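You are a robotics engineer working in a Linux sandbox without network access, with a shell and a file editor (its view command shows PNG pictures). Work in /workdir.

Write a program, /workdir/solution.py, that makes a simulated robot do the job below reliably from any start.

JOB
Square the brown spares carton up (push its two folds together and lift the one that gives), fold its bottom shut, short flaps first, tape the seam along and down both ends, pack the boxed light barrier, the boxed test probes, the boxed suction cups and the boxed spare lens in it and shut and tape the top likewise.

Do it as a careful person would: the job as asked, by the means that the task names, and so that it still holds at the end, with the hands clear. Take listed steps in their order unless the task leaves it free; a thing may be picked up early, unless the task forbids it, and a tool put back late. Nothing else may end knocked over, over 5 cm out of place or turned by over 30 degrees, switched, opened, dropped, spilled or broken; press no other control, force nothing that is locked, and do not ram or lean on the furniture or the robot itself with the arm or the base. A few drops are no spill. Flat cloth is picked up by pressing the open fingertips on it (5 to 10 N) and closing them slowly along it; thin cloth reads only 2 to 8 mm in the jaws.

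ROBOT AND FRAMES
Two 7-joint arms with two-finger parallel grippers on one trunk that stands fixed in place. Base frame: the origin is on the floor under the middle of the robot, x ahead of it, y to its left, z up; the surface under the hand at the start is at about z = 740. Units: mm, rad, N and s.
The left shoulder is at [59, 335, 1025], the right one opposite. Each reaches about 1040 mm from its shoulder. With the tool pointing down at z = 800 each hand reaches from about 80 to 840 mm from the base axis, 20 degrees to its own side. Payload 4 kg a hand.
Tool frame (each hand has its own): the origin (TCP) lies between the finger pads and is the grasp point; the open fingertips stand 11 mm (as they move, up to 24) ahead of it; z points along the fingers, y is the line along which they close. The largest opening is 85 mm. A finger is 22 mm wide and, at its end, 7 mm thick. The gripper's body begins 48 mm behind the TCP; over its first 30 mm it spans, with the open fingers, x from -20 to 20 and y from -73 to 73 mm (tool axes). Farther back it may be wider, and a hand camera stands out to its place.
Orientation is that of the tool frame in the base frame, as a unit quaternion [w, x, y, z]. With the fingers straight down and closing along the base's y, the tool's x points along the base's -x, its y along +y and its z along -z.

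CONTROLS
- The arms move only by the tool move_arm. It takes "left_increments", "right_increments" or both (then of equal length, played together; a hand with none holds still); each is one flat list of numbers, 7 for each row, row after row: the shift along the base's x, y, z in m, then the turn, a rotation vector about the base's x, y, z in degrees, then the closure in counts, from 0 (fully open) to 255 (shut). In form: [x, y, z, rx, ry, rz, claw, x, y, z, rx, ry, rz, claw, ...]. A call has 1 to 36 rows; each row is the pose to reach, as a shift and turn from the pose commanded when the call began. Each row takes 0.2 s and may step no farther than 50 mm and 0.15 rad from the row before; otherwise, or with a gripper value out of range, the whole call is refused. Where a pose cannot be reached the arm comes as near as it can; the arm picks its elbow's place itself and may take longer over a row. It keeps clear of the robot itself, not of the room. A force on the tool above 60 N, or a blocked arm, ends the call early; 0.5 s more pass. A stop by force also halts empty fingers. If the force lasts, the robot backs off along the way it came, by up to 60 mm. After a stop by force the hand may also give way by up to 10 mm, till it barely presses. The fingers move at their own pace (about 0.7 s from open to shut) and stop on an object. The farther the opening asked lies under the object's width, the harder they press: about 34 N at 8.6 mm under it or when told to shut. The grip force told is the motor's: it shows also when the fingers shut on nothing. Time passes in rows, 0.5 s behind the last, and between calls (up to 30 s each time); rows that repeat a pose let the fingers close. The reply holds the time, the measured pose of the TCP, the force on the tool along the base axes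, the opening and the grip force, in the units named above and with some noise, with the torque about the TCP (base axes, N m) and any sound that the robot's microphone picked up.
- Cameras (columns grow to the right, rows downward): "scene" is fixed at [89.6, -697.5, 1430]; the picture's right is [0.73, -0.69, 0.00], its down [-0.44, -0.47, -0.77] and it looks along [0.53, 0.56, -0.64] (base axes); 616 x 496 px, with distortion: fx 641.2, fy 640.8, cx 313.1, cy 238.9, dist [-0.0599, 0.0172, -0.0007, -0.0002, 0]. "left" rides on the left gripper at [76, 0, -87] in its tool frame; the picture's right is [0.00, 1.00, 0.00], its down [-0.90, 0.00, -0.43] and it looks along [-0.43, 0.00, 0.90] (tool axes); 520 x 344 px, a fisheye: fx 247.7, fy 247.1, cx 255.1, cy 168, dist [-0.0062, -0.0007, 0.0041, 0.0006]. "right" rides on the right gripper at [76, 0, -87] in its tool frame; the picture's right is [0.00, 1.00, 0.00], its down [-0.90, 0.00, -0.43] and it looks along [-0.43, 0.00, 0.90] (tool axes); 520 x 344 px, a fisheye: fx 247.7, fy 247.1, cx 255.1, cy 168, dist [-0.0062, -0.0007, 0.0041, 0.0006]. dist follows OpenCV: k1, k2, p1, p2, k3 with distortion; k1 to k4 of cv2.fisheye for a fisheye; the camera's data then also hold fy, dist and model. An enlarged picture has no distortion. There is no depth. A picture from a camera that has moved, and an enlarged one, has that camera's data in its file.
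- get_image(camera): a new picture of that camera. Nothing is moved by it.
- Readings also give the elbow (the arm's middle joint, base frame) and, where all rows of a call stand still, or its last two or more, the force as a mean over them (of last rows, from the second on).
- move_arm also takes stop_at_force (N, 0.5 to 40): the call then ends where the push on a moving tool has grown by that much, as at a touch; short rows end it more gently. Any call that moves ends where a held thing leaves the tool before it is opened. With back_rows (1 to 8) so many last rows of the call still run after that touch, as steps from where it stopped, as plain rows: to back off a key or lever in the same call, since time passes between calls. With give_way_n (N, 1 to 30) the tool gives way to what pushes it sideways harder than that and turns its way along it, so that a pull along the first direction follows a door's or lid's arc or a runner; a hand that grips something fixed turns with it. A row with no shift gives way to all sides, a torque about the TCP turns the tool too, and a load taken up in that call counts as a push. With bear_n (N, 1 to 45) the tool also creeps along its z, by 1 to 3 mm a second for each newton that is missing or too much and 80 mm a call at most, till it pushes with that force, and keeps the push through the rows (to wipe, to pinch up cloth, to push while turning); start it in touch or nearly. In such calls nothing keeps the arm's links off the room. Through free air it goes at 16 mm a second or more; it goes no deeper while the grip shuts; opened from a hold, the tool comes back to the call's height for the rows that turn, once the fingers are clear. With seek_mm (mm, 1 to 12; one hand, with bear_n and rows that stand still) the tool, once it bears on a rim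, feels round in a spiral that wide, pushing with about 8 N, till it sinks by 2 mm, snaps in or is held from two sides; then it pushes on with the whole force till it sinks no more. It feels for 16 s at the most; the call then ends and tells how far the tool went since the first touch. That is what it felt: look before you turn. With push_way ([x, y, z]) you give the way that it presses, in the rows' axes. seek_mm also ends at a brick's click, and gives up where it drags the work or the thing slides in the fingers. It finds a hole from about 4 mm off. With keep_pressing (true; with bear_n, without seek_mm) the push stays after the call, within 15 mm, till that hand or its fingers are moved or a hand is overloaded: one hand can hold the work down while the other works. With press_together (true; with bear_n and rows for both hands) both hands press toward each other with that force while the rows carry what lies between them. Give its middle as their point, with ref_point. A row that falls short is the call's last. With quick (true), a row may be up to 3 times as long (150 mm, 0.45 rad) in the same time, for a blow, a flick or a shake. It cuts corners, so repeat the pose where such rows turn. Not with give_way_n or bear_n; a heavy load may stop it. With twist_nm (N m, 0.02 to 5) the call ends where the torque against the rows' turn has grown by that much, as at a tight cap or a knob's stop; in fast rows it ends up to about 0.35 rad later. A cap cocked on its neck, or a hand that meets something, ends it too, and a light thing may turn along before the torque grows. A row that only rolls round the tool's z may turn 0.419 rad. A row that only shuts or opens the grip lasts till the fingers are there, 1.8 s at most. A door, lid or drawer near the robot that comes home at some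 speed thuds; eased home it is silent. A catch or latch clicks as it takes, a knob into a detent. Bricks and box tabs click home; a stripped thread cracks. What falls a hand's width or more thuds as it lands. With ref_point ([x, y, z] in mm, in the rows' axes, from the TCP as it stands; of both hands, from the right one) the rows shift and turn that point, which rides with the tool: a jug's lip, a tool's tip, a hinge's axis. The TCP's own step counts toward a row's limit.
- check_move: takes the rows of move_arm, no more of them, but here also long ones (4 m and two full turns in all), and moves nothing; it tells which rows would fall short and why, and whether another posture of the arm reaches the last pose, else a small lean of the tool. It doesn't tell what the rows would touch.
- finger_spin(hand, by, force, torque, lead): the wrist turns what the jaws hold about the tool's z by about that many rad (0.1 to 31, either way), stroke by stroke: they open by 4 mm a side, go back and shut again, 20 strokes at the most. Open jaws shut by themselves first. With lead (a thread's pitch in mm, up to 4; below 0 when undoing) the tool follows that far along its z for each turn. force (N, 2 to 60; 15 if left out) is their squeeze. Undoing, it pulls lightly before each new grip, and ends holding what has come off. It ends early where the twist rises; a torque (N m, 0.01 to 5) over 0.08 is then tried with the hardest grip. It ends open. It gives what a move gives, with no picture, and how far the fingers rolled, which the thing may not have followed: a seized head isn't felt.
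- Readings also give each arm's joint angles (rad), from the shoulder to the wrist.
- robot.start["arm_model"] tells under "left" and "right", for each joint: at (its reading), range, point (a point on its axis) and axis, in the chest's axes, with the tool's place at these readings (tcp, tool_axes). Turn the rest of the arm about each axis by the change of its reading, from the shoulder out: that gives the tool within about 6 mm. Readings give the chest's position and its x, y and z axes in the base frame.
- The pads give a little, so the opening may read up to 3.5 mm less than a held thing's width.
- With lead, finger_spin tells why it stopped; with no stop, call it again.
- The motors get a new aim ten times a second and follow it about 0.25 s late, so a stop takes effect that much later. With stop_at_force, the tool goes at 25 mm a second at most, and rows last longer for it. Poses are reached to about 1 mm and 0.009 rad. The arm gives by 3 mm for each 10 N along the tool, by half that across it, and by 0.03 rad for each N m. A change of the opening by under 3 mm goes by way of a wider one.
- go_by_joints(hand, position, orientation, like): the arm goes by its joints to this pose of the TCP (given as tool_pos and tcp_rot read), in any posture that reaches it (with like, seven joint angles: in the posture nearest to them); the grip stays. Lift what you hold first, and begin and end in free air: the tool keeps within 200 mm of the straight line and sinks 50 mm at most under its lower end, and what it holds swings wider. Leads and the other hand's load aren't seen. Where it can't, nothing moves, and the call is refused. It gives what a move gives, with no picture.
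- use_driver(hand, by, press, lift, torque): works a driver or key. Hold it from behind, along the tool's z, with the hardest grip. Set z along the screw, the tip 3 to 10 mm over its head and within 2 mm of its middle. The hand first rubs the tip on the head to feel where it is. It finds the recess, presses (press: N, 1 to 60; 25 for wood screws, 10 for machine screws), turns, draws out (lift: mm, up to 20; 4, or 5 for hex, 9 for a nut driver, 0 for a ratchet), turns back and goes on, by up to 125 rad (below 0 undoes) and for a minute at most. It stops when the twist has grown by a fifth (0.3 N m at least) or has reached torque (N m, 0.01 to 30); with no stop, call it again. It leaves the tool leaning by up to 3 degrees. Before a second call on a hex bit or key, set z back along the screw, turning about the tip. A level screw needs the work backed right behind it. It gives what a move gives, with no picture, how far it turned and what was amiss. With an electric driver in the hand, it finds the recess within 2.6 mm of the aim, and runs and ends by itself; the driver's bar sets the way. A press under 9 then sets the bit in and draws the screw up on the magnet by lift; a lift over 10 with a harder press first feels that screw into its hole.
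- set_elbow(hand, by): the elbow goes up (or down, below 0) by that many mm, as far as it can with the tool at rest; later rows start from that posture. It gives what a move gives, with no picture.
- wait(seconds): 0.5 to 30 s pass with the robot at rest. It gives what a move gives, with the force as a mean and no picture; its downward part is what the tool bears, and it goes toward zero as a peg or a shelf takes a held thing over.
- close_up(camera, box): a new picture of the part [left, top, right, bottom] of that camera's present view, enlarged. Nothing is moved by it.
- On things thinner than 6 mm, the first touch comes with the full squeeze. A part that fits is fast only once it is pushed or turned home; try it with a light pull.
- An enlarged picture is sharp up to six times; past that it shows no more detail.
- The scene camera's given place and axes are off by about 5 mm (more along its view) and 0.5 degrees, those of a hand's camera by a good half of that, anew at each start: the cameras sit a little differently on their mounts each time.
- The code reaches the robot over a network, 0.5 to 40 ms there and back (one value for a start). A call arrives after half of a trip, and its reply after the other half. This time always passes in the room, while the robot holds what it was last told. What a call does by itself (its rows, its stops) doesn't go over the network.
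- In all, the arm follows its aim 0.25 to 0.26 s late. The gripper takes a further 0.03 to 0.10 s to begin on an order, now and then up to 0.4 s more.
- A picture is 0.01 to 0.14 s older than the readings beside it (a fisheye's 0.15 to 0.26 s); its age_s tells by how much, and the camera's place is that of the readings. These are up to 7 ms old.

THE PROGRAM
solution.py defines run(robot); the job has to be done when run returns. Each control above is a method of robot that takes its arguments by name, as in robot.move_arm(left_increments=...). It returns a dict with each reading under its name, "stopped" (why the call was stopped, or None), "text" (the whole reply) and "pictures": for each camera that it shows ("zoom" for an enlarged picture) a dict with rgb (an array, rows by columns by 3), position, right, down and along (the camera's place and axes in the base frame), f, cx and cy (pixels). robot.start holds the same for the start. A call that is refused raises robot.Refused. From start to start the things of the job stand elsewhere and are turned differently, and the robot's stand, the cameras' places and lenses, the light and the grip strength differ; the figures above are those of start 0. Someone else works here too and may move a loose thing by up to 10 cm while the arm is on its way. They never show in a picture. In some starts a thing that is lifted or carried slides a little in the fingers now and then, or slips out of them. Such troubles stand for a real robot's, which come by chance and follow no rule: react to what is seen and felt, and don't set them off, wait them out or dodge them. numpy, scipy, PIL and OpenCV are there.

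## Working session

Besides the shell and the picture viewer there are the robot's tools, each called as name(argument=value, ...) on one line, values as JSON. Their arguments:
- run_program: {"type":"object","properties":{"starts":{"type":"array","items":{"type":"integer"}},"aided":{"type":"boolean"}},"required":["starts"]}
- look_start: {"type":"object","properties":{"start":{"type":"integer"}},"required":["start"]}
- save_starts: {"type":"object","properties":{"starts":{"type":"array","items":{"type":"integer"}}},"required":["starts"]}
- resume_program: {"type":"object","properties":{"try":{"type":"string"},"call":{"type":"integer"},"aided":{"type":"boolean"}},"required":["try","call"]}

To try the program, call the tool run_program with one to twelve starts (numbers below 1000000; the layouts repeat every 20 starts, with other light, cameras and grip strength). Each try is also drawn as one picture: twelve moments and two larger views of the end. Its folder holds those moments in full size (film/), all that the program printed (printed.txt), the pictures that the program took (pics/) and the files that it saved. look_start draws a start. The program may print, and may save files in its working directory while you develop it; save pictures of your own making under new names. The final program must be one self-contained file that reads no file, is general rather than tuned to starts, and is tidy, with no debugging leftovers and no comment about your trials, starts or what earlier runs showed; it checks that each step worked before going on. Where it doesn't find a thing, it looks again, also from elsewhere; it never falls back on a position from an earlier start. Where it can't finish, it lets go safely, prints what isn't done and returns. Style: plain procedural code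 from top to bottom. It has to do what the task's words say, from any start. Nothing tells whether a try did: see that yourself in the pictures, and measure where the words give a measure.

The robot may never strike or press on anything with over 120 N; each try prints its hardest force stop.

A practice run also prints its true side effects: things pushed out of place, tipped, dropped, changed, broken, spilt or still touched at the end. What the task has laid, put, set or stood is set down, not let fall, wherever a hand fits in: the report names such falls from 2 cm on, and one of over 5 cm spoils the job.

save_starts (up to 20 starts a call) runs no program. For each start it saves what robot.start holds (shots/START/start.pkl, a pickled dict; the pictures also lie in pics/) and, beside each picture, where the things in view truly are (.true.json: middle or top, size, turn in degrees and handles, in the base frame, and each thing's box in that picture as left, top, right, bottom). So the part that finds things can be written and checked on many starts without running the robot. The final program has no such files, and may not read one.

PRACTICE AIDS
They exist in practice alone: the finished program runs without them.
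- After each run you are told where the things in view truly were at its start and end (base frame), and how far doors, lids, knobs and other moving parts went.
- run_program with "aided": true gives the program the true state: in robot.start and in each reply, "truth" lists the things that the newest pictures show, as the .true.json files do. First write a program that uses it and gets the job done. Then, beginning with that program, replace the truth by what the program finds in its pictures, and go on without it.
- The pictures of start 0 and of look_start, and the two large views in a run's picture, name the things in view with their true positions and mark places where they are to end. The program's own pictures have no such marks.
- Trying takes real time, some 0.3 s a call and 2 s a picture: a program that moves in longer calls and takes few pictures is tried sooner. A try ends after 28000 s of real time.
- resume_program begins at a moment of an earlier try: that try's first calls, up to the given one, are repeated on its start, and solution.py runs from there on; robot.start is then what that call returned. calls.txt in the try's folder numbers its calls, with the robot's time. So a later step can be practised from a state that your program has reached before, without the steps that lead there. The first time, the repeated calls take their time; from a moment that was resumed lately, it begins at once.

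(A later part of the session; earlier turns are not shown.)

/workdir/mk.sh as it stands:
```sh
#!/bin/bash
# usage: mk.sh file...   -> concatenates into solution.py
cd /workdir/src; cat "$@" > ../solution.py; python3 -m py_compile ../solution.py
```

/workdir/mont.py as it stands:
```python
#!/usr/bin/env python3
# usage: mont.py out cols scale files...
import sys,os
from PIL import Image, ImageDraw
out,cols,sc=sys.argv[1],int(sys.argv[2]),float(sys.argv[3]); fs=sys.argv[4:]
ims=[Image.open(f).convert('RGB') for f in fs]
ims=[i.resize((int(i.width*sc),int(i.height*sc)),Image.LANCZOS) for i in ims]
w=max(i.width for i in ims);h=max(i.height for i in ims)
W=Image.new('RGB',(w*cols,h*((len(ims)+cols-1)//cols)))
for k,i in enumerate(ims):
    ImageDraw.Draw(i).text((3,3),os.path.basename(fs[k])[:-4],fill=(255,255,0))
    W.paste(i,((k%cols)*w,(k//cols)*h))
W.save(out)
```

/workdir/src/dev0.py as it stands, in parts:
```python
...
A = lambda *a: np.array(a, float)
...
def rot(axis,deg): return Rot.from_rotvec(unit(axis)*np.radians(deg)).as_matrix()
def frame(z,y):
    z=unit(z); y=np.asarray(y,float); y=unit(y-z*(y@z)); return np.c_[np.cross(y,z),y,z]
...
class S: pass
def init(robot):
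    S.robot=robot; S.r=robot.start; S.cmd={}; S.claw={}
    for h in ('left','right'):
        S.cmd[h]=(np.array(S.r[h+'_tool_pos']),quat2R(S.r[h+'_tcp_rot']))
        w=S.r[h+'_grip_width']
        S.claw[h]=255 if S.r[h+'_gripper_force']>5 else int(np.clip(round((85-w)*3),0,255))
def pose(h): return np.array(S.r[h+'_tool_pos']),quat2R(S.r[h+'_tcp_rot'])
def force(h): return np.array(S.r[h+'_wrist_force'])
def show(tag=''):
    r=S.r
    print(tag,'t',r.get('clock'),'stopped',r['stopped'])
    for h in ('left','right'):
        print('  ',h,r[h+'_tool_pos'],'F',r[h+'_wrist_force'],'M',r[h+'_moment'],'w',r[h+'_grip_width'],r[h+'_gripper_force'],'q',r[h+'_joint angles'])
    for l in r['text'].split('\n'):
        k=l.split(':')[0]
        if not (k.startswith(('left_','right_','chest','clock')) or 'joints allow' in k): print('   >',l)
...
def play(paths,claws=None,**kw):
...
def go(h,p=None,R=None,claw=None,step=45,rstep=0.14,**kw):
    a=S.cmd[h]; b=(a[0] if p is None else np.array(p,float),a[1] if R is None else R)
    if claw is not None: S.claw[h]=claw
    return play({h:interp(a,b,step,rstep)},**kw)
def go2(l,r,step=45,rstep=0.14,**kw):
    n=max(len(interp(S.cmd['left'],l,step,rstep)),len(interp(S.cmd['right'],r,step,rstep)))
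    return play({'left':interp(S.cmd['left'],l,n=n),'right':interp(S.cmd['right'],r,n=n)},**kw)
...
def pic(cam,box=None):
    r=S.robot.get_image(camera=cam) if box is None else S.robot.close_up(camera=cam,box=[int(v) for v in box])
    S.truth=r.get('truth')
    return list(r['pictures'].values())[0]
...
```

View /workdir/v/a.png

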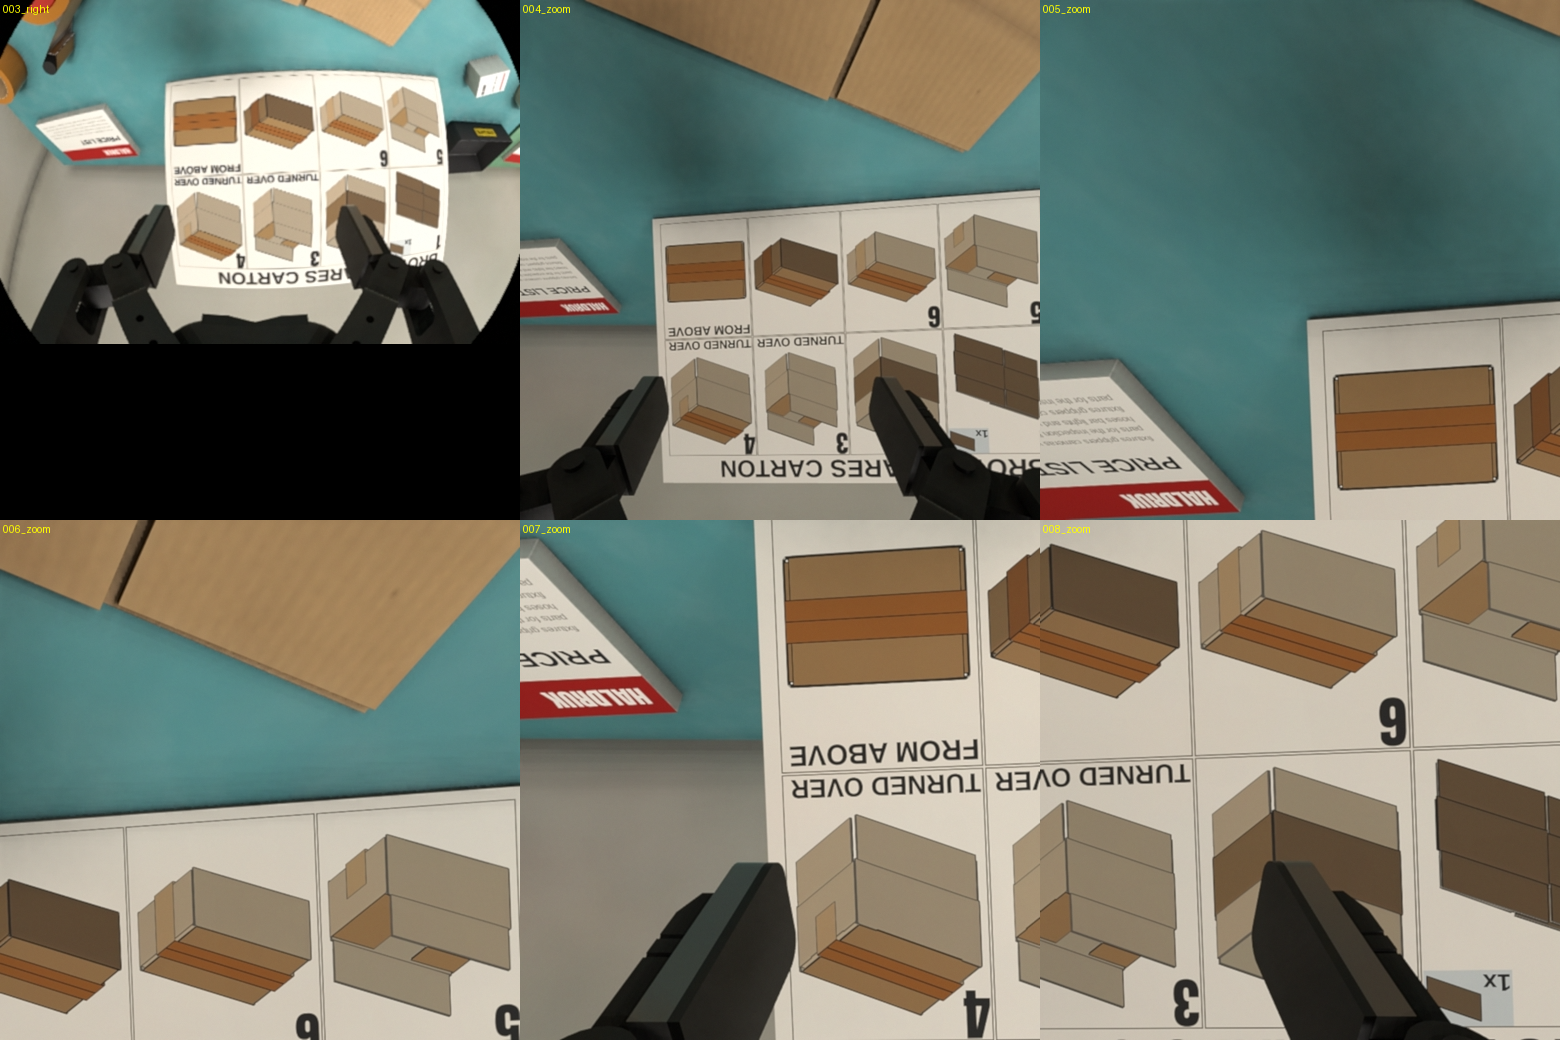

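View /workdir/v/b.png

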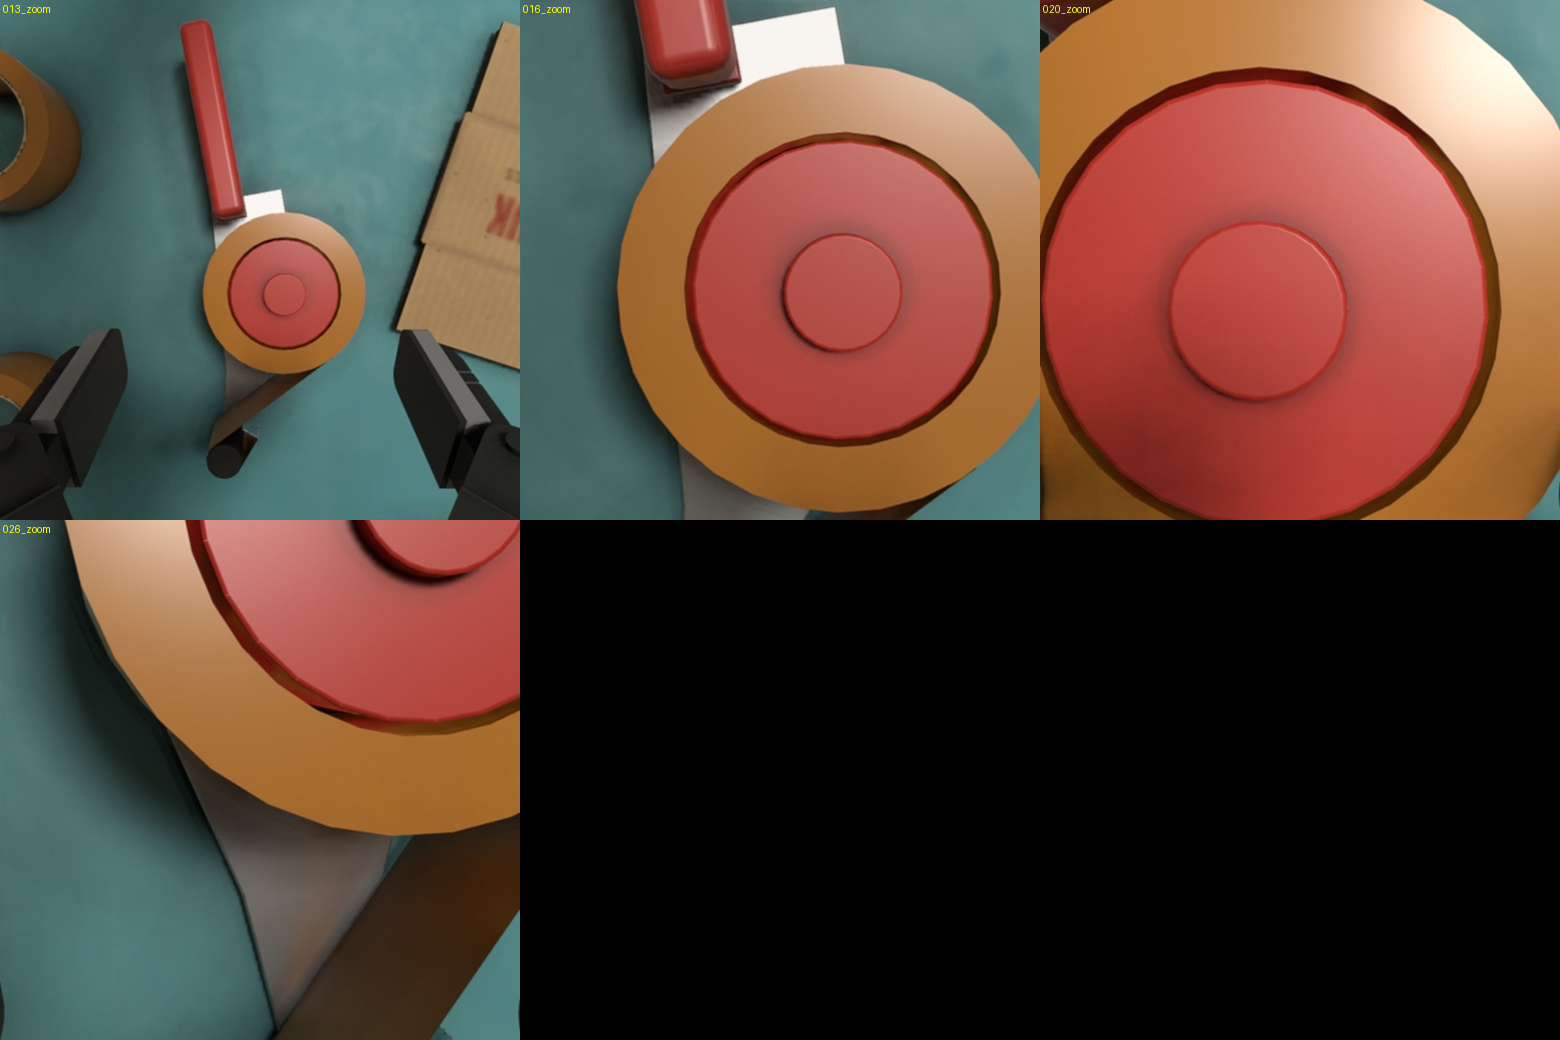

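```bash
cd /workdir; python3 - <<'EOF'
import json,pickle,numpy as np
for s in range(20):
    seen={}
    for c in ['scene','left','right']:
        for t in json.load(open(f'shots/{s}/pics/000_{c}.true.json'))['things']:
            seen[t['name']]=t
    st=pickle.load(open(f'shots/{s}/start.pkl','rb'))
    w=seen.get('brown spares carton left wall') or seen.get('brown spares carton back wall')
    ax=w['axis']; yaw=np.degrees(np.arctan2(-ax[1],-ax[0]))
    lw=seen.get('brown spares carton left wall',{}).get('pivot'); bw=seen.get('brown spares carton back wall',{}).get('pivot')
    c=seen.get('brown spares carton',{})
    am=st['arm_model']
    print(s,'yaw %.0f'%yaw,c.get('centre'),'lw',lw,'bw',bw,'cam',[int(v) for v in st['pictures']['scene']['position']],'L',[int(v) for v in st['left_tool_pos']],'R',[int(v) for v in st['right_tool_pos']], am['left']['point'][0],am['right']['point'][0],st['chest position'])
    print('     ',st['left_joint angles'],st['right_joint angles'], seen.get('red tape gun',{}).get('centre'), seen.get('leaflet',{}).get('centre'))
EOF
```

```text
0 yaw -18 [565.0, -147.0, 742.0] lw [553.0, -185.0, 749.0] bw [490.0, -375.0, 749.0] cam [89, -697, 1430] L [518, 161, 983] R [488, -237, 1039] [60.0, 330.0, -128.4] [60.0, -330.0, -128.4] [-0.3, -0.2, 1024.9]
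      [-0.141, 0.623, -0.86, 1.415, 0.475, 1.318, 2.398] [-0.469, 0.545, -1.126, 1.466, 0.492, 1.436, 2.478] None None
1 yaw 16 [406.0, -206.0, 742.0] lw None bw [472.0, -437.0, 749.0] cam [7, -794, 1424] L [451, 89, 1066] R [508, -448, 1056] [60.0, 330.0, -128.4] [60.0, -330.0, -128.4] [-0.1, 0.3, 1024.9]
      [0.302, 0.387, -0.379, 1.339, 0.141, 1.442, 2.466] [0.386, 0.508, 1.079, 1.386, -0.445, 1.503, -2.473] [489.0, -566.0, 769.0] [815.0, -334.0, 873.0]
2 yaw 1 [528.0, -180.0, 742.0] lw [528.0, -220.0, 749.0] bw [531.0, -420.0, 749.0] cam [278, 635, 1392] L [453, 78, 1054] R [465, -280, 1059] [60.0, 330.0, -128.4] [60.0, -330.0, -128.4] [-0.1, -0.1, 1024.8]
      [0.321, 0.41, -0.38, 1.346, 0.15, 1.414, 2.445] [-0.709, 0.599, -1.421, 1.51, 0.592, 1.536, 2.436] [489.0, -516.0, 769.0] None
3 yaw -3 [333.0, -188.0, 742.0] lw [331.0, -228.0, 749.0] bw [320.0, -428.0, 749.0] cam [75, -712, 1543] L [375, 24, 1055] R [548, -421, 980] [60.0, 330.0, -128.4] [60.0, -330.0, -128.4] [0.1, 0.0, 1024.7]
      [0.693, 0.319, -0.101, 1.445, 0.033, 1.379, 2.344] [0.337, 0.604, 0.901, 1.436, -0.476, 1.33, -2.552] [389.0, -516.0, 769.0] [714.0, -273.0, 873.0]
4 yaw 11 [453.0, -171.0, 742.0] lw [460.0, -210.0, 749.0] bw [498.0, -407.0, 749.0] cam [-152, 364, 1472] L [452, 81, 1060] R [482, -250, 1013] [60.0, 330.0, -128.4] [60.0, -330.0, -128.4] [-0.0, 0.2, 1024.8]
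      [0.344, 0.398, -0.339, 1.335, 0.131, 1.429, 2.466] [-0.429, 0.475, -0.935, 1.557, 0.391, 1.309, 2.587] None [764.0, -337.0, 873.0]
5 yaw 10 [331.0, -165.0, 742.0] lw [339.0, -204.0, 749.0] bw [374.0, -401.0, 749.0] cam [-64, 296, 1601] L [518, 163, 1015] R [441, -317, 1073] [60.0, 330.0, -128.4] [60.0, -330.0, -128.4] [-0.1, -0.0, 1024.9]
      [-0.075, 0.55, -0.721, 1.354, 0.36, 1.37, 2.498] [-0.887, 0.595, -1.559, 1.552, 0.595, 1.58, 2.477] [389.0, -516.0, 769.0] None
6 yaw 91 [381.0, -187.0, 742.0] lw [421.0, -187.0, 749.0] bw [621.0, -186.0, 749.0] cam [-47, -476, 1611] L [373, 44, 1047] R [444, -312, 1040] [60.0, 330.0, -128.4] [60.0, -330.0, -128.4] [0.2, 0.1, 1024.7]
      [0.417, 0.319, -0.442, 1.503, 0.138, 1.349, 2.272] [-0.859, 0.67, -1.578, 1.627, 0.672, 1.531, 2.388] [389.0, -516.0, 769.0] [734.0, -165.0, 873.0]
7 yaw -3 [464.0, -217.0, 742.0] lw [461.0, -257.0, 749.0] bw [449.0, -456.0, 749.0] cam [134, 299, 1593] L [525, 138, 1028] R [554, -423, 1019] [60.0, 330.0, -128.4] [60.0, -330.0, -128.4] [0.0, -0.1, 1024.8]
      [0.014, 0.567, -0.67, 1.265, 0.346, 1.422, 2.484] [0.421, 0.675, 1.166, 1.33, -0.614, 1.517, -2.456] [489.0, -566.0, 769.0] [801.0, -277.0, 873.0]
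8 yaw -2 [469.0, -130.0, 742.0] lw [468.0, -169.0, 749.0] bw [460.0, -369.0, 749.0] cam [3, 333, 1581] L [510, 185, 1049] R [466, -278, 1019] [60.0, 330.0, -128.4] [60.0, -330.0, -128.4] [-0.1, -0.0, 1024.7]
      [-0.175, 0.518, -0.82, 1.323, 0.374, 1.456, 2.52] [-0.705, 0.682, -1.459, 1.604, 0.682, 1.473, 2.342] None [746.0, -226.0, 873.0]
9 yaw -63 None lw [485.0, -297.0, 749.0] bw [307.0, -388.0, 749.0] cam [88, 269, 1575] L [455, 61, 997] R [459, -427, 1036] [60.0, 330.0, -128.4] [60.0, -330.0, -128.4] [-0.1, -0.1, 1024.6]
      [0.344, 0.475, -0.391, 1.436, 0.183, 1.267, 2.389] [0.654, 0.525, 1.417, 1.616, -0.524, 1.454, -2.335] [439.0, -616.0, 769.0] None
10 yaw 10 [451.0, -160.0, 742.0] lw None bw [491.0, -396.0, 749.0] cam [232, -742, 1464] L [441, 128, 1046] R [447, -308, 1075] [60.0, 330.0, -128.4] [60.0, -330.0, -128.4] [-0.0, -0.0, 1024.7]
      [0.115, 0.349, -0.524, 1.482, 0.176, 1.358, 2.491] [-0.838, 0.581, -1.511, 1.527, 0.579, 1.573, 2.484] [439.0, -516.0, 769.0] None
11 yaw 5 [405.0, -185.0, 742.0] lw [408.0, -225.0, 749.0] bw [427.0, -424.0, 749.0] cam [227, -778, 1469] L [373, 43, 1026] R [450, -303, 1060] [60.0, 330.0, -128.4] [60.0, -330.0, -128.4] [0.1, -0.1, 1024.8]
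      [0.721, 0.3, -0.023, 1.566, 0.007, 1.276, 2.396] [-0.82, 0.616, -1.52, 1.559, 0.614, 1.552, 2.44] None None
12 yaw 11 [452.0, -220.0, 742.0] lw [460.0, -260.0, 749.0] bw [497.0, -456.0, 749.0] cam [311, -653, 1581] L [373, 44, 1051] R [426, -337, 1066] [60.0, 330.0, -128.4] [60.0, -330.0, -128.4] [-0.0, -0.1, 1024.9]
      [0.419, 0.318, -0.442, 1.496, 0.136, 1.36, 2.274] [2.087, -0.698, 1.347, 1.669, 0.679, 1.635, 2.389] None None
13 yaw -9 [437.0, -36.0, 742.0] lw [431.0, -76.0, 749.0] bw [400.0, -273.0, 749.0] cam [179, 411, 1581] L [509, 294, 1015] R [522, -148, 1025] [60.0, 330.0, -128.4] [60.0, -330.0, -128.4] [0.1, 0.1, 1024.8]
      [-0.543, 0.56, -1.026, 1.48, 0.482, 1.37, 2.632] [0.003, 0.546, -0.641, 1.295, 0.321, 1.401, 2.515] None None
14 yaw -14 [397.0, -17.0, 742.0] lw [387.0, -55.0, 749.0] bw [337.0, -249.0, 749.0] cam [222, 780, 1326] L [513, 359, 1029] R [531, -113, 1027] [60.0, 330.0, -128.4] [60.0, -330.0, -128.4] [0.2, -0.0, 1024.7]
      [-0.759, 0.679, -1.288, 1.431, 0.649, 1.504, 2.639] [0.141, 0.576, -0.532, 1.206, 0.283, 1.431, 2.501] None [749.0, -64.0, 873.0]
15 yaw -16 [468.0, -203.0, 742.0] lw [458.0, -241.0, 749.0] bw [404.0, -434.0, 749.0] cam [-312, 471, 1664] L [537, 77, 1033] R [513, -360, 1033] [60.0, 330.0, -128.4] [60.0, -330.0, -128.4] [0.2, 0.1, 1024.7]
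      [0.26, 0.614, -0.447, 1.098, 0.253, 1.48, 2.484] [0.536, 0.459, 0.942, 1.475, -0.372, 1.396, -2.721] [389.0, -566.0, 769.0] [746.0, -259.0, 873.0]
16 yaw -13 [385.0, -78.0, 742.0] lw [376.0, -116.0, 749.0] bw [332.0, -312.0, 749.0] cam [110, 110, 1698] L [420, 186, 1081] R [493, -229, 1001] [60.0, 330.0, -128.4] [60.0, -330.0, -128.4] [-0.1, 0.0, 1024.8]
      [-0.089, 0.234, -0.599, 1.52, 0.133, 1.428, 2.625] [-0.426, 0.576, -1.07, 1.534, 0.515, 1.337, 2.443] [439.0, -516.0, 769.0] [703.0, -195.0, 873.0]
17 yaw -52 [403.0, -125.0, 742.0] lw [371.0, -149.0, 749.0] bw [212.0, -271.0, 749.0] cam [-160, 402, 1425] L [515, 172, 1028] R [499, -335, 983] [60.0, 330.0, -128.4] [60.0, -330.0, -128.4] [0.1, -0.0, 1024.8]
      [0.009, 0.483, -0.525, 1.349, 0.241, 1.372, 2.609] [0.686, 0.517, 1.079, 1.641, -0.473, 1.272, -2.66] [389.0, -516.0, 769.0] [745.0, -113.0, 873.0]
18 yaw 15 [420.0, -260.0, 742.0] lw [431.0, -299.0, 749.0] bw [484.0, -492.0, 749.0] cam [215, -129, 1765] L [375, -24, 1052] R [503, -464, 973] [60.0, 330.0, -128.4] [60.0, -330.0, -128.4] [-0.1, 0.0, 1024.8]
      [0.88, 0.4, 0.061, 1.333, -0.024, 1.41, 2.321] [0.257, 0.522, 0.866, 1.574, -0.414, 1.239, -2.461] [439.0, -616.0, 769.0] [764.0, -293.0, 873.0]
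19 yaw -123 [588.0, -124.0, 742.0] lw [555.0, -103.0, 749.0] bw [386.0, 5.0, 749.0] cam [325, -561, 1634] L [488, 238, 1043] R [522, -148, 990] [60.0, 330.0, -128.4] [60.0, -330.0, -128.4] [-0.1, -0.0, 1024.7]
      [-0.51, 0.6, -1.248, 1.456, 0.567, 1.489, 2.412] [0.021, 0.562, -0.595, 1.377, 0.318, 1.297, 2.512] None None
```

```bash
cd /workdir; python3 -m pip list 2>/dev/null | head -30; python3 - <<'EOF'
import pickle,numpy as np
from scipy.spatial.transform import Rotation as Rot
np.set_printoptions(precision=3,suppress=True)
for s in (0,5):
  st=pickle.load(open(f'shots/{s}/start.pkl','rb'))
  for h in ('left','right'):
    m=st['arm_model'][h]
    # bring to zero configuration
    P=np.array(m['point']);Ax=np.array(m['axis']);Ax/=np.linalg.norm(Ax,axis=1)[:,None]
    tcp=np.array(m['tcp']);T=np.array(m['tool_axes']).T
    for j in range(6,-1,-1):
        R=Rot.from_rotvec(-Ax[j]*m['at'][j]).as_matrix()
        for k in range(j+1,7): P[k]=P[j]+R@(P[k]-P[j]);Ax[k]=R@Ax[k]
        tcp=P[j]+R@(tcp-P[j]);T=R@T
    print(h);print(np.c_[P,Ax]);print(tcp,T.round(2).tolist())
EOF
```

```text
left
[[  60.     330.    -128.4      0.       0.      -1.   ]
 [  59.959  335.36     0.       0.       1.       0.   ]
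 [  59.973  341.742  210.386    0.      -0.       1.   ]
 [  59.992  335.368  420.748    0.       1.      -0.   ]
 [  59.992  329.01   629.172   -0.       0.       1.   ]
 [  60.007  328.92   735.091   -0.       1.       0.   ]
 [  59.945  328.704  902.491   -0.      -0.       1.   ]]
[  59.934  328.678 1044.591] [[-1.0, -0.0, -0.0], [0.0, -1.0, -0.0], [-0.0, -0.0, 1.0]]
right
[[  60.    -330.    -128.4      0.       0.       1.   ]
 [  60.029 -335.366    0.       0.       1.       0.   ]
 [  59.982 -341.743  210.38    -0.       0.      -1.   ]
 [  59.989 -335.438  420.732    0.       1.       0.   ]
 [  59.996 -328.98   629.15     0.       0.      -1.   ]
 [  60.006 -328.898  735.094    0.       1.      -0.   ]
 [  60.    -328.658  902.494    0.      -0.      -1.   ]]
[  59.943 -328.625 1044.594] [[-1.0, 0.0, -0.0], [-0.0, -1.0, 0.0], [-0.0, 0.0, 1.0]]
left
[[  60.     330.    -128.4      0.       0.      -1.   ]
 [  60.011  335.415    0.       0.       1.       0.   ]
 [  59.98   341.803  210.386    0.      -0.       1.   ]
 [  60.072  335.387  420.701   -0.       1.      -0.   ]
 [  59.968  329.051  629.103    0.      -0.       1.   ]
 [  60.024  328.856  735.085   -0.       1.      -0.   ]
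 [  60.078  328.703  902.485    0.      -0.       1.   ]]
[  60.081  328.7   1044.585] [[-1.0, 0.0, 0.0], [-0.0, -1.0, -0.0], [0.0, -0.0, 1.0]]
right
[[  60.    -330.    -128.4      0.       0.       1.   ]
 [  59.977 -335.404    0.       0.       1.       0.   ]
 [  60.007 -341.745  210.392    0.       0.      -1.   ]
 [  60.017 -335.356  420.771   -0.       1.      -0.   ]
 [  60.011 -329.016  629.166    0.      -0.      -1.   ]
 [  59.949 -328.807  735.138   -0.       1.      -0.   ]
 [  59.906 -328.626  902.638    0.       0.      -1.   ]]
[  59.829 -328.6   1044.638] [[-1.0, -0.0, -0.0], [0.0, -1.0, -0.0], [-0.0, -0.0, 1.0]]
```

```bash
cd /workdir/src && cat > kin.py <<'EOF'
JP=A([60,330,896.5],[60,335.4,1024.9],[60,341.8,1235.3],[60,335.4,1445.6],[60,329,1654.1],[60,328.9,1760],[60,328.7,1927.4])
JA=A([0,0,-1],[0,1,0],[0,0,1],[0,1,0],[0,0,1],[0,1,0],[0,0,1])
QLO=A(-3.054,-2.199,-3.054,0.035,-3.054,-2.042,-3.054); QHI=A(3.054,2.199,3.054,2.531,3.054,2.042,3.054)
def rodr(a,t):
    K=np.array([[0,-a[2],a[1]],[a[2],0,-a[0]],[-a[1],a[0],0]]); return np.eye(3)+np.sin(t)*K+(1-np.cos(t))*K@K
def fk(h,q):
    m=A(1,1,1) if h=='left' else A(1,-1,1)
    R=np.eye(3); t=np.zeros(3); P=[];W=[]
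    for j in range(7):
        p=JP[j]*m; a=JA[j]*(A(1,1,1) if h=='left' else A(-1,1,-1))
        P.append(R@p+t); W.append(R@a)
        Rj=rodr(a,q[j]); t=t+R@(p-Rj@p); R=R@Rj
    return R@(A(60,328.7,2069.5)*m)+t,R@np.diag([-1.,-1,1]),np.array(P),np.array(W)
def logR(R): return Rot.from_matrix(R).as_rotvec()
def ik(h,q,p,R,it=60,mid=0.0):
    q=np.array(q,float)
    for i in range(it):
        p0,R0,P,W=fk(h,q)
        e=np.r_[(p-p0)/300,logR(R@R0.T)]
        J=np.r_[np.cross(W,p0-P).T/300,W.T]
        Jp=J.T@np.linalg.inv(J@J.T+1e-3*np.eye(6))
        dq=Jp@e
        if mid:
            g=-((2*q-QLO-QHI)/(QHI-QLO))**7; dq=dq+mid*(np.eye(7)-np.linalg.pinv(J)@J)@g
        elif np.abs(e).max()<1e-4: break
        q=np.clip(q+dq*min(1,0.3/max(1e-9,np.abs(dq).max())),QLO,QHI)
    p0,R0,P,W=fk(h,q)
    return q,np.linalg.norm(p-p0)+300*np.linalg.norm(logR(R@R0.T))
def Q(h): return np.array(S.r[h+'_joint angles'])
EOF
cat > e2.py <<'EOF'
def tr(name):
    for t in S.truth or []:
        if t['name']==name or t['name']=='brown spares carton '+name: return t
def state(tag,cam='scene'):
    pic(cam); c=tr('brown spares carton') or {}
    print(tag,'t',S.r['clock'],c.get('centre'),c.get('yaw'),c.get('tilt'),{t['name'][20:].replace(' flap','').replace('bottom','b').replace('top','t'):t['now'] for t in S.truth if 'now' in t},'FL',force('left'),'FR',force('right'))
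def run(robot):
    init(robot)
    c=A(453,-171,740); a=np.radians(11); w=A(np.cos(a),np.sin(a),0); u=A(-np.sin(a),np.cos(a),0)
    # open hands leaning outwards, closing along u
    def tip(p,R,side):  # TCP for inner tip corner of the lower finger at p
        return p-R[:,2]*11-R[:,1]*side*42.5
    RL=rot(w,-25)@frame(-Z,u); RR=rot(w,25)@frame(-Z,u)
    print(RL[:,2],RR[:,2])
    pl=tip(c+u*112+Z*5,RL,1); pr=tip(c-u*252+Z*5,RR,-1)
    go2((pl+Z*80,RL),(pr+Z*80,RR)); show()
    for h in ('left','right'): print(fk(h,Q(h))[0])
    go2((pl+Z*8,RL),(pr+Z*8,RR))
    for h,p in (('left',pl),('right',pr)):
        go(h,p-Z*10,stop_at_force=3)
        print(h,'tip',pose(h)[0]-p+Z*5)
        go(h,pose(h)[0]+Z*1.5)
    state('down')
    pic('scene',[220,160,470,360])
    go('left',S.cmd['left'][0]-u*11)
    go('right',S.cmd['right'][0]+u*16,stop_at_force=6)
    state('touch'); show()
    p0=S.cmd['right'][0]; last=0
    for th in (10,20,40,60,80):
        path=[]
        for t in np.linspace(last,th,5)[1:]:
            t=np.radians(t); path.append((p0+u*(140*(1-np.cos(t))+1)+Z*140*np.sin(t),RR))
        play({'right':path}); last=th
        state('th %d'%th)
EOF
/workdir/mk.sh dev0.py kin.py e2.py
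```

```text
(no output)
```

run_program(starts=[4], aided=true)

```text
start 4: the program ran to its end; ended at 16 s after 21 calls; force stops 0; side effects: sp carton right is still touched; sp carton left is still touched; picture: runs/005_start4/film.png
truly, at the start (base frame, mm): brown spares carton middle [453.0, -171.0, 742.0], turned -79.0 degrees; boxed light barrier middle [315.0, 10.0, 756.0], turned -53.0 degrees; brown spares carton inside top [409.0, -180.0, 813.0], turned -79.0 degrees; boxed test probes middle [457.0, 158.0, 753.0], turned 103.0 degrees; boxed suction cups middle [507.0, 37.0, 757.0], turned -11.0 degrees; boxed spare lens middle [637.0, 83.0, 760.0], turned -53.0 degrees; brown spares carton back wall middle [479.0, -309.0, 751.0], turned to 178.0 degrees (shut 90.0, open 0.0); brown spares carton back top flap middle [564.0, -292.0, 751.0], turned to 0.0 degrees (shut 90.0, open 0.0); brown spares carton back bottom flap middle [394.0, -325.0, 751.0], turned to 0.0 degrees (shut 90.0, open 0.0); brown spares carton left wall middle [447.0, -142.0, 748.0], turned to 2.0 degrees (shut 90.0, open 0.0); brown spares carton front top flap middle [537.0, -155.0, 742.0], turned to 0.0 degrees (shut 90.0, open 0.0); brown spares carton left top flap middle [528.0, -126.0, 748.0], turned to 0.0 degrees (shut 90.0, open 0.0); brown spares carton front bottom flap middle [368.0, -188.0, 742.0], turned to 0.0 degrees (shut 90.0, open 0.0); brown spares carton left bottom flap middle [366.0, -157.0, 748.0], turned to 0.0 degrees (shut 90.0, open 0.0); leaflet middle [764.0, -337.0, 873.0], turned -87.0 degrees; cream tape roll middle [330.0, 260.0, 764.0], turned -90.0 degrees
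truly, at the end (base frame, mm): brown spares carton middle [452.0, -140.0, 789.0], turned -77.0 degrees; boxed light barrier middle [315.0, 10.0, 756.0], turned -53.0 degrees; brown spares carton inside top [400.0, -117.0, 852.0], turned -77.0 degrees; boxed test probes middle [457.0, 158.0, 753.0], turned 103.0 degrees; boxed suction cups middle [507.0, 37.0, 757.0], turned -11.0 degrees; boxed spare lens middle [637.0, 83.0, 760.0], turned -53.0 degrees; brown spares carton left wall middle [445.0, -111.0, 780.0], turned to 2.0 degrees (shut 90.0, open 0.0); brown spares carton right wall middle [486.0, -284.0, 872.0], turned to 2.0 degrees (shut 90.0, open 0.0); brown spares carton back wall middle [479.0, -255.0, 864.0], turned to 178.0 degrees (shut 90.0, open 0.0); brown spares carton left bottom flap middle [365.0, -130.0, 780.0], turned to 0.0 degrees (shut 90.0, open 0.0); brown spares carton right bottom flap middle [406.0, -303.0, 872.0], turned to -0.0 degrees (shut 90.0, open 0.0); brown spares carton left top flap middle [525.0, -92.0, 781.0], turned to -0.1 degrees (shut 90.0, open 0.0); brown spares carton front bottom flap middle [368.0, -160.0, 789.0], turned to -0.0 degrees (shut 90.0, open 0.0); brown spares carton back top flap middle [563.0, -235.0, 864.0], turned to 0.0 degrees (shut 90.0, open 0.0); brown spares carton back bottom flap middle [395.0, -276.0, 863.0], turned to 0.0 degrees (shut 90.0, open 0.0); brown spares carton front top flap middle [536.0, -120.0, 789.0], turned to 0.3 degrees (shut 90.0, open 0.0)
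truly, parts that move: brown spares carton back wall turns from 90 (shut) to 0 (open) degrees: 178 at the start, 178 to 178 on the way, 178 at the end; brown spares carton back top flap turns from 90 (shut) to 0 (open) degrees: 0 at the start, 0 to 0 on the way, 0 at the end; brown spares carton back bottom flap turns from 90 (shut) to 0 (open) degrees: 0 at the start, 0 to 0 on the way, 0 at the end; brown spares carton left wall turns from 90 (shut) to 0 (open) degrees: 2 at the start, 2 to 2 on the way, 2 at the end; brown spares carton front top flap turns from 90 (shut) to 0 (open) degrees: 0 at the start, 0 to 0.3 on the way, 0.3 at the end; brown spares carton left top flap turns from 90 (shut) to 0 (open) degrees: 0 at the start, -0.1 to 0 on the way, -0.1 at the end; brown spares carton front bottom flap turns from 90 (shut) to 0 (open) degrees: 0 at the start, 0 to 0 on the way, -0 at the end; brown spares carton left bottom flap turns from 90 (shut) to 0 (open) degrees: 0 at the start, 0 to 0 on the way, 0 at the end
1]
   > stopped in row 1 (right hand): the force on the tool changed by as much as was asked; the commanded pose now lies on the row's line, as far along as the tool got
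right tip [-0.7 -0.6  2. ]
down t 7.0 [453.0, -171.0, 742.0] -79.0 0 {'left wall': 2.0, 'back wall': 178.0, 'left t': 0.0, 'left b': 0.0, 'back b': 0.0, 'back t': 0.0, 'front t': 0.0, 'front b': 0.0} FL [0.1 0.5 0.3] FR [ 0.3  0.3 -0.2]
touch t 9.0 [452.0, -169.0, 742.0] -79.0 0 {'left wall': 2.0, 'back wall': 178.0, 'left b': 0.0, 'left t': 0.0, 'back t': 0.0, 'back b': 0.0, 'front b': 0.0, 'front t': 0.0} FL [-0.5  0.7 -0.1] FR [ 0.  -0.3 -0.3]
 t 9.0 stopped None
   left [439.4, -105.6, 771.1] F [-0.5, 0.7, -0.1] M [0.04, -0.01, -0.05] w 85.3 0.0 q [0.475, 0.845, -0.37, 1.77, 0.0, 0.22, 2.267]
   right [490.4, -370.3, 771.1] F [0.0, -0.3, -0.3] M [0.03, -0.01, 0.03] w 85.3 0.7 q [-1.0, 1.311, -1.292, 1.696, 0.899, 1.115, 2.873]
th 10 t 10.4 [452.0, -168.0, 749.0] -79.0 4 {'left wall': 2.0, 'back wall': 178.0, 'left b': 0.0, 'left t': 0.0, 'front b': 0.0, 'front t': 0.0, 'back t': 0.0, 'back b': 0.0} FL [0.  2.8 0. ] FR [ 0.3 -2.7 -0.5]
th 20 t 11.7 [451.0, -166.0, 756.0] -79.0 8 {'left wall': 2.0, 'back wall': 178.0, 'left b': 0.0, 'left t': 0.0, 'front b': 0.0, 'front t': 0.0, 'back t': 0.0, 'back b': 0.0} FL [-1.4  4.   0. ] FR [ 1.7 -6.   0.9]
th 40 t 13.1 [451.0, -161.0, 775.0] -79.0 19 {'left wall': 2.0, 'back wall': 178.0, 'left b': 0.0, 'left t': 0.0, 'front b': 0.0, 'front t': 0.0, 'back b': 0.0, 'back t': 0.0} FL [-0.6  4.8 -0.6] FR [ 1.5 -5.   0.4]
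th 60 t 14.4 [450.0, -150.0, 784.0] -80.0 25 {'left wall': 2.0, 'back wall': 178.0, 'left b': 0.0, 'left t': 0.0, 'front b': 0.0, 'front t': 0.0, 'back b': 0.0, 'back t': 0.0} FL [-6.  27.9  3.6] FR [  6.  -29.5   1.1]
STOP t 16.3 stopped stopped in row 4 (right hand): the arm was blocked; the commanded pose is now the measured one
   left [433.7, -84.3, 776.1] F [-1.3, 0.0, 0.2] M [0.11, -0.05, 0.07] w 86.1 0.7 q [0.323, 0.845, -0.489, 1.906, -0.005, 0.058, 2.314]
   right [491.8, -297.1, 900.1] F [0.4, -2.0, -0.6] M [0.07, 0.0, 0.05] w 85.2 0.4 q [-0.894, 1.038, -1.461, 1.744, 0.789, 1.176, 2.655]
   > stops so far: 1
   > stopped in row 4 (right hand): the arm was blocked; the commanded pose is now the measured one
th 80 t 16.3 [452.0, -140.0, 789.0] -77.0 28 {'left wall': 2.0, 'back wall': 178.0, 'left b': 0.0, 'left t': -0.1, 'front b': -0.0, 'back t': 0.0, 'back b': 0.0, 'front t': 0.3} FL [-1.3  0.   0.2] FR [ 0.4 -2.  -0.6]
```

```bash
cd /workdir; d=$(ls -d runs/* | tail -1); cat $d/printed.txt | cut -c1-330; ./mont.py v/a.png 3 0.9 $(ls $d/pics/*.png | tail -9)
```

```text
[ 0.1 -0.4 -0.9] [-0.1  0.4 -0.9]
 t 1.9 stopped None
   left [437.9, -94.4, 852.9] F [-0.2, 0.1, -0.1] M [-0.02, -0.03, -0.03] w 85.3 0.1 q [0.435, 0.674, -0.401, 1.756, -0.038, 0.403, 2.269]
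   right [493.6, -385.5, 852.6] F [0.1, -0.1, 0.7] M [0.02, -0.01, 0.0] w 85.3 0.0 q [-1.031, 1.169, -1.354, 1.621, 0.728, 1.237, 2.955]
[437.8 -94.4 853.1]
[ 494.1 -385.2  852.7]
STOP t 4.2 stopped stopped in row 1 (left hand): the force on the tool changed by as much as was asked; the commanded pose now lies on the row's line, as far along as the tool got
   left [436.9, -94.3, 769.8] F [-0.3, -0.2, 0.6] M [0.02, 0.04, -0.01] w 85.3 0.4 q [0.452, 0.836, -0.379, 1.803, 0.0, 0.201, 2.283]
   right [493.6, -385.3, 781.8] F [0.3, -0.1, -0.5] M [0.02, 0.0, 0.03] w 85.3 0.1 q [-1.021, 1.306, -1.312, 1.663, 0.88, 1.161, 2.909]
   > stopped in row 1 (left hand): the force on the tool changed by as much as was asked; the commanded pose now lies on the row's line, as far along as the tool got
left tip [-1.2  0.   1.9]
STOP t 6.3 stopped stopped in row 1 (right hand): the force on the tool changed by as much as was asked; the commanded pose now lies on the row's line, as far along as the tool got
   left [437.9, -94.9, 771.1] F [0.5, 0.7, 0.3] M [0.0, 0.0, 0.03] w 85.3 0.1 q [0.45, 0.836, -0.38, 1.801, 0.002, 0.202, 2.283]
   right [493.9, -385.7, 769.9] F [0.1, 0.8, 0.4] M [-0.02, 0.03, -0.04] w 85.3 0.2 q [-1.018, 1.321, -1.293, 1.665, 0.895, 1.143, 2.911]
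   > stopped in row 1 (right hand): the force on the tool changed by as much as was asked; the commanded pose now lies on the row's line, as far along as the tool got
right tip [-0.7 -0.6  2. ]
down t 7.0 [453.0, -171.0, 742.0] -79.0 0 {'left wall': 2.0, 'back wall': 178.0, 'left t': 0.0, 'left b': 0.0, 'back b': 0.0, 'back t': 0.0, 'front t': 0.0, 'front b': 0.0} FL [0.1 0.5 0.3] FR [ 0.3  0.3 -0.2]
touch t 9.0 [452.0, -169.0, 742.0] -79.0 0 {'left wall': 2.0, 'back wall': 178.0, 'left b': 0.0, 'left t': 0.0, 'back t': 0.0, 'back b': 0.0, 'front b': 0.0, 'front t': 0.0} FL [-0.5  0.7 -0.1] FR [ 0.  -0.3 -0.3]
 t 9.0 stopped None
   left [439.4, -105.6, 771.1] F [-0.5, 0.7, -0.1] M [0.04, -0.01, -0.05] w 85.3 0.0 q [0.475, 0.845, -0.37, 1.77, 0.0, 0.22, 2.267]
   right [490.4, -370.3, 771.1] F [0.0, -0.3, -0.3] M [0.03, -0.01, 0.03] w 85.3 0.7 q [-1.0, 1.311, -1.292, 1.696, 0.899, 1.115, 2.873]
th 10 t 10.4 [452.0, -168.0, 749.0] -79.0 4 {'left wall': 2.0, 'back wall': 178.0, 'left b': 0.0, 'left t': 0.0, 'front b': 0.0, 'front t': 0.0, 'back t': 0.0, 'back b': 0.0} FL [0.  2.8 0. ] FR [ 0.3 -2.7 -0.5]
th 20 t 11.7 [451.0, -166.0, 756.0] -79.0 8 {'left wall': 2.0, 'back wall': 178.0, 'left b': 0.0, 'left t': 0.0, 'front b': 0.0, 'front t': 0.0, 'back t': 0.0, 'back b': 0.0} FL [-1.4  4.   0. ] FR [ 1.7 -6.   0.9]
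th 40 t 13.1 [451.0, -161.0, 775.0] -79.0 19 {'left wall': 2.0, 'back wall': 178.0, 'left b': 0.0, 'left t': 0.0, 'front b': 0.0, 'front t': 0.0, 'back b': 0.0, 'back t': 0.0} FL [-0.6  4.8 -0.6] FR [ 1.5 -5.   0.4]
th 60 t 14.4 [450.0, -150.0, 784.0] -80.0 25 {'left wall': 2.0, 'back wall': 178.0, 'left b': 0.0, 'left t': 0.0, 'front b': 0.0, 'front t': 0.0, 'back b': 0.0, 'back t': 0.0} FL [-6.  27.9  3.6] FR [  6.  -29.5   1.1]
STOP t 16.3 stopped stopped in row 4 (right hand): the arm was blocked; the commanded pose is now the measured one
   left [433.7, -84.3, 776.1] F [-1.3, 0.0, 0.2] M [0.11, -0.05, 0.07] w 86.1 0.7 q [0.323, 0.845, -0.489, 1.906, -0.005, 0.058, 2.314]
   right [491.8, -297.1, 900.1] F [0.4, -2.0, -0.6] M [0.07, 0.0, 0.05] w 85.2 0.4 q [-0.894, 1.038, -1.461, 1.744, 0.789, 1.176, 2.655]
   > stops so far: 1
   > stopped in row 4 (right hand): the arm was blocked; the commanded pose is now the measured one
th 80 t 16.3 [452.0, -140.0, 789.0] -77.0 28 {'left wall': 2.0, 'back wall': 178.0, 'left b': 0.0, 'left t': -0.1, 'front b': -0.0, 'back t': 0.0, 'back b': 0.0, 'front t': 0.3} FL [-1.3  0.   0.2] FR [ 0.4 -2.  -0.6]
```

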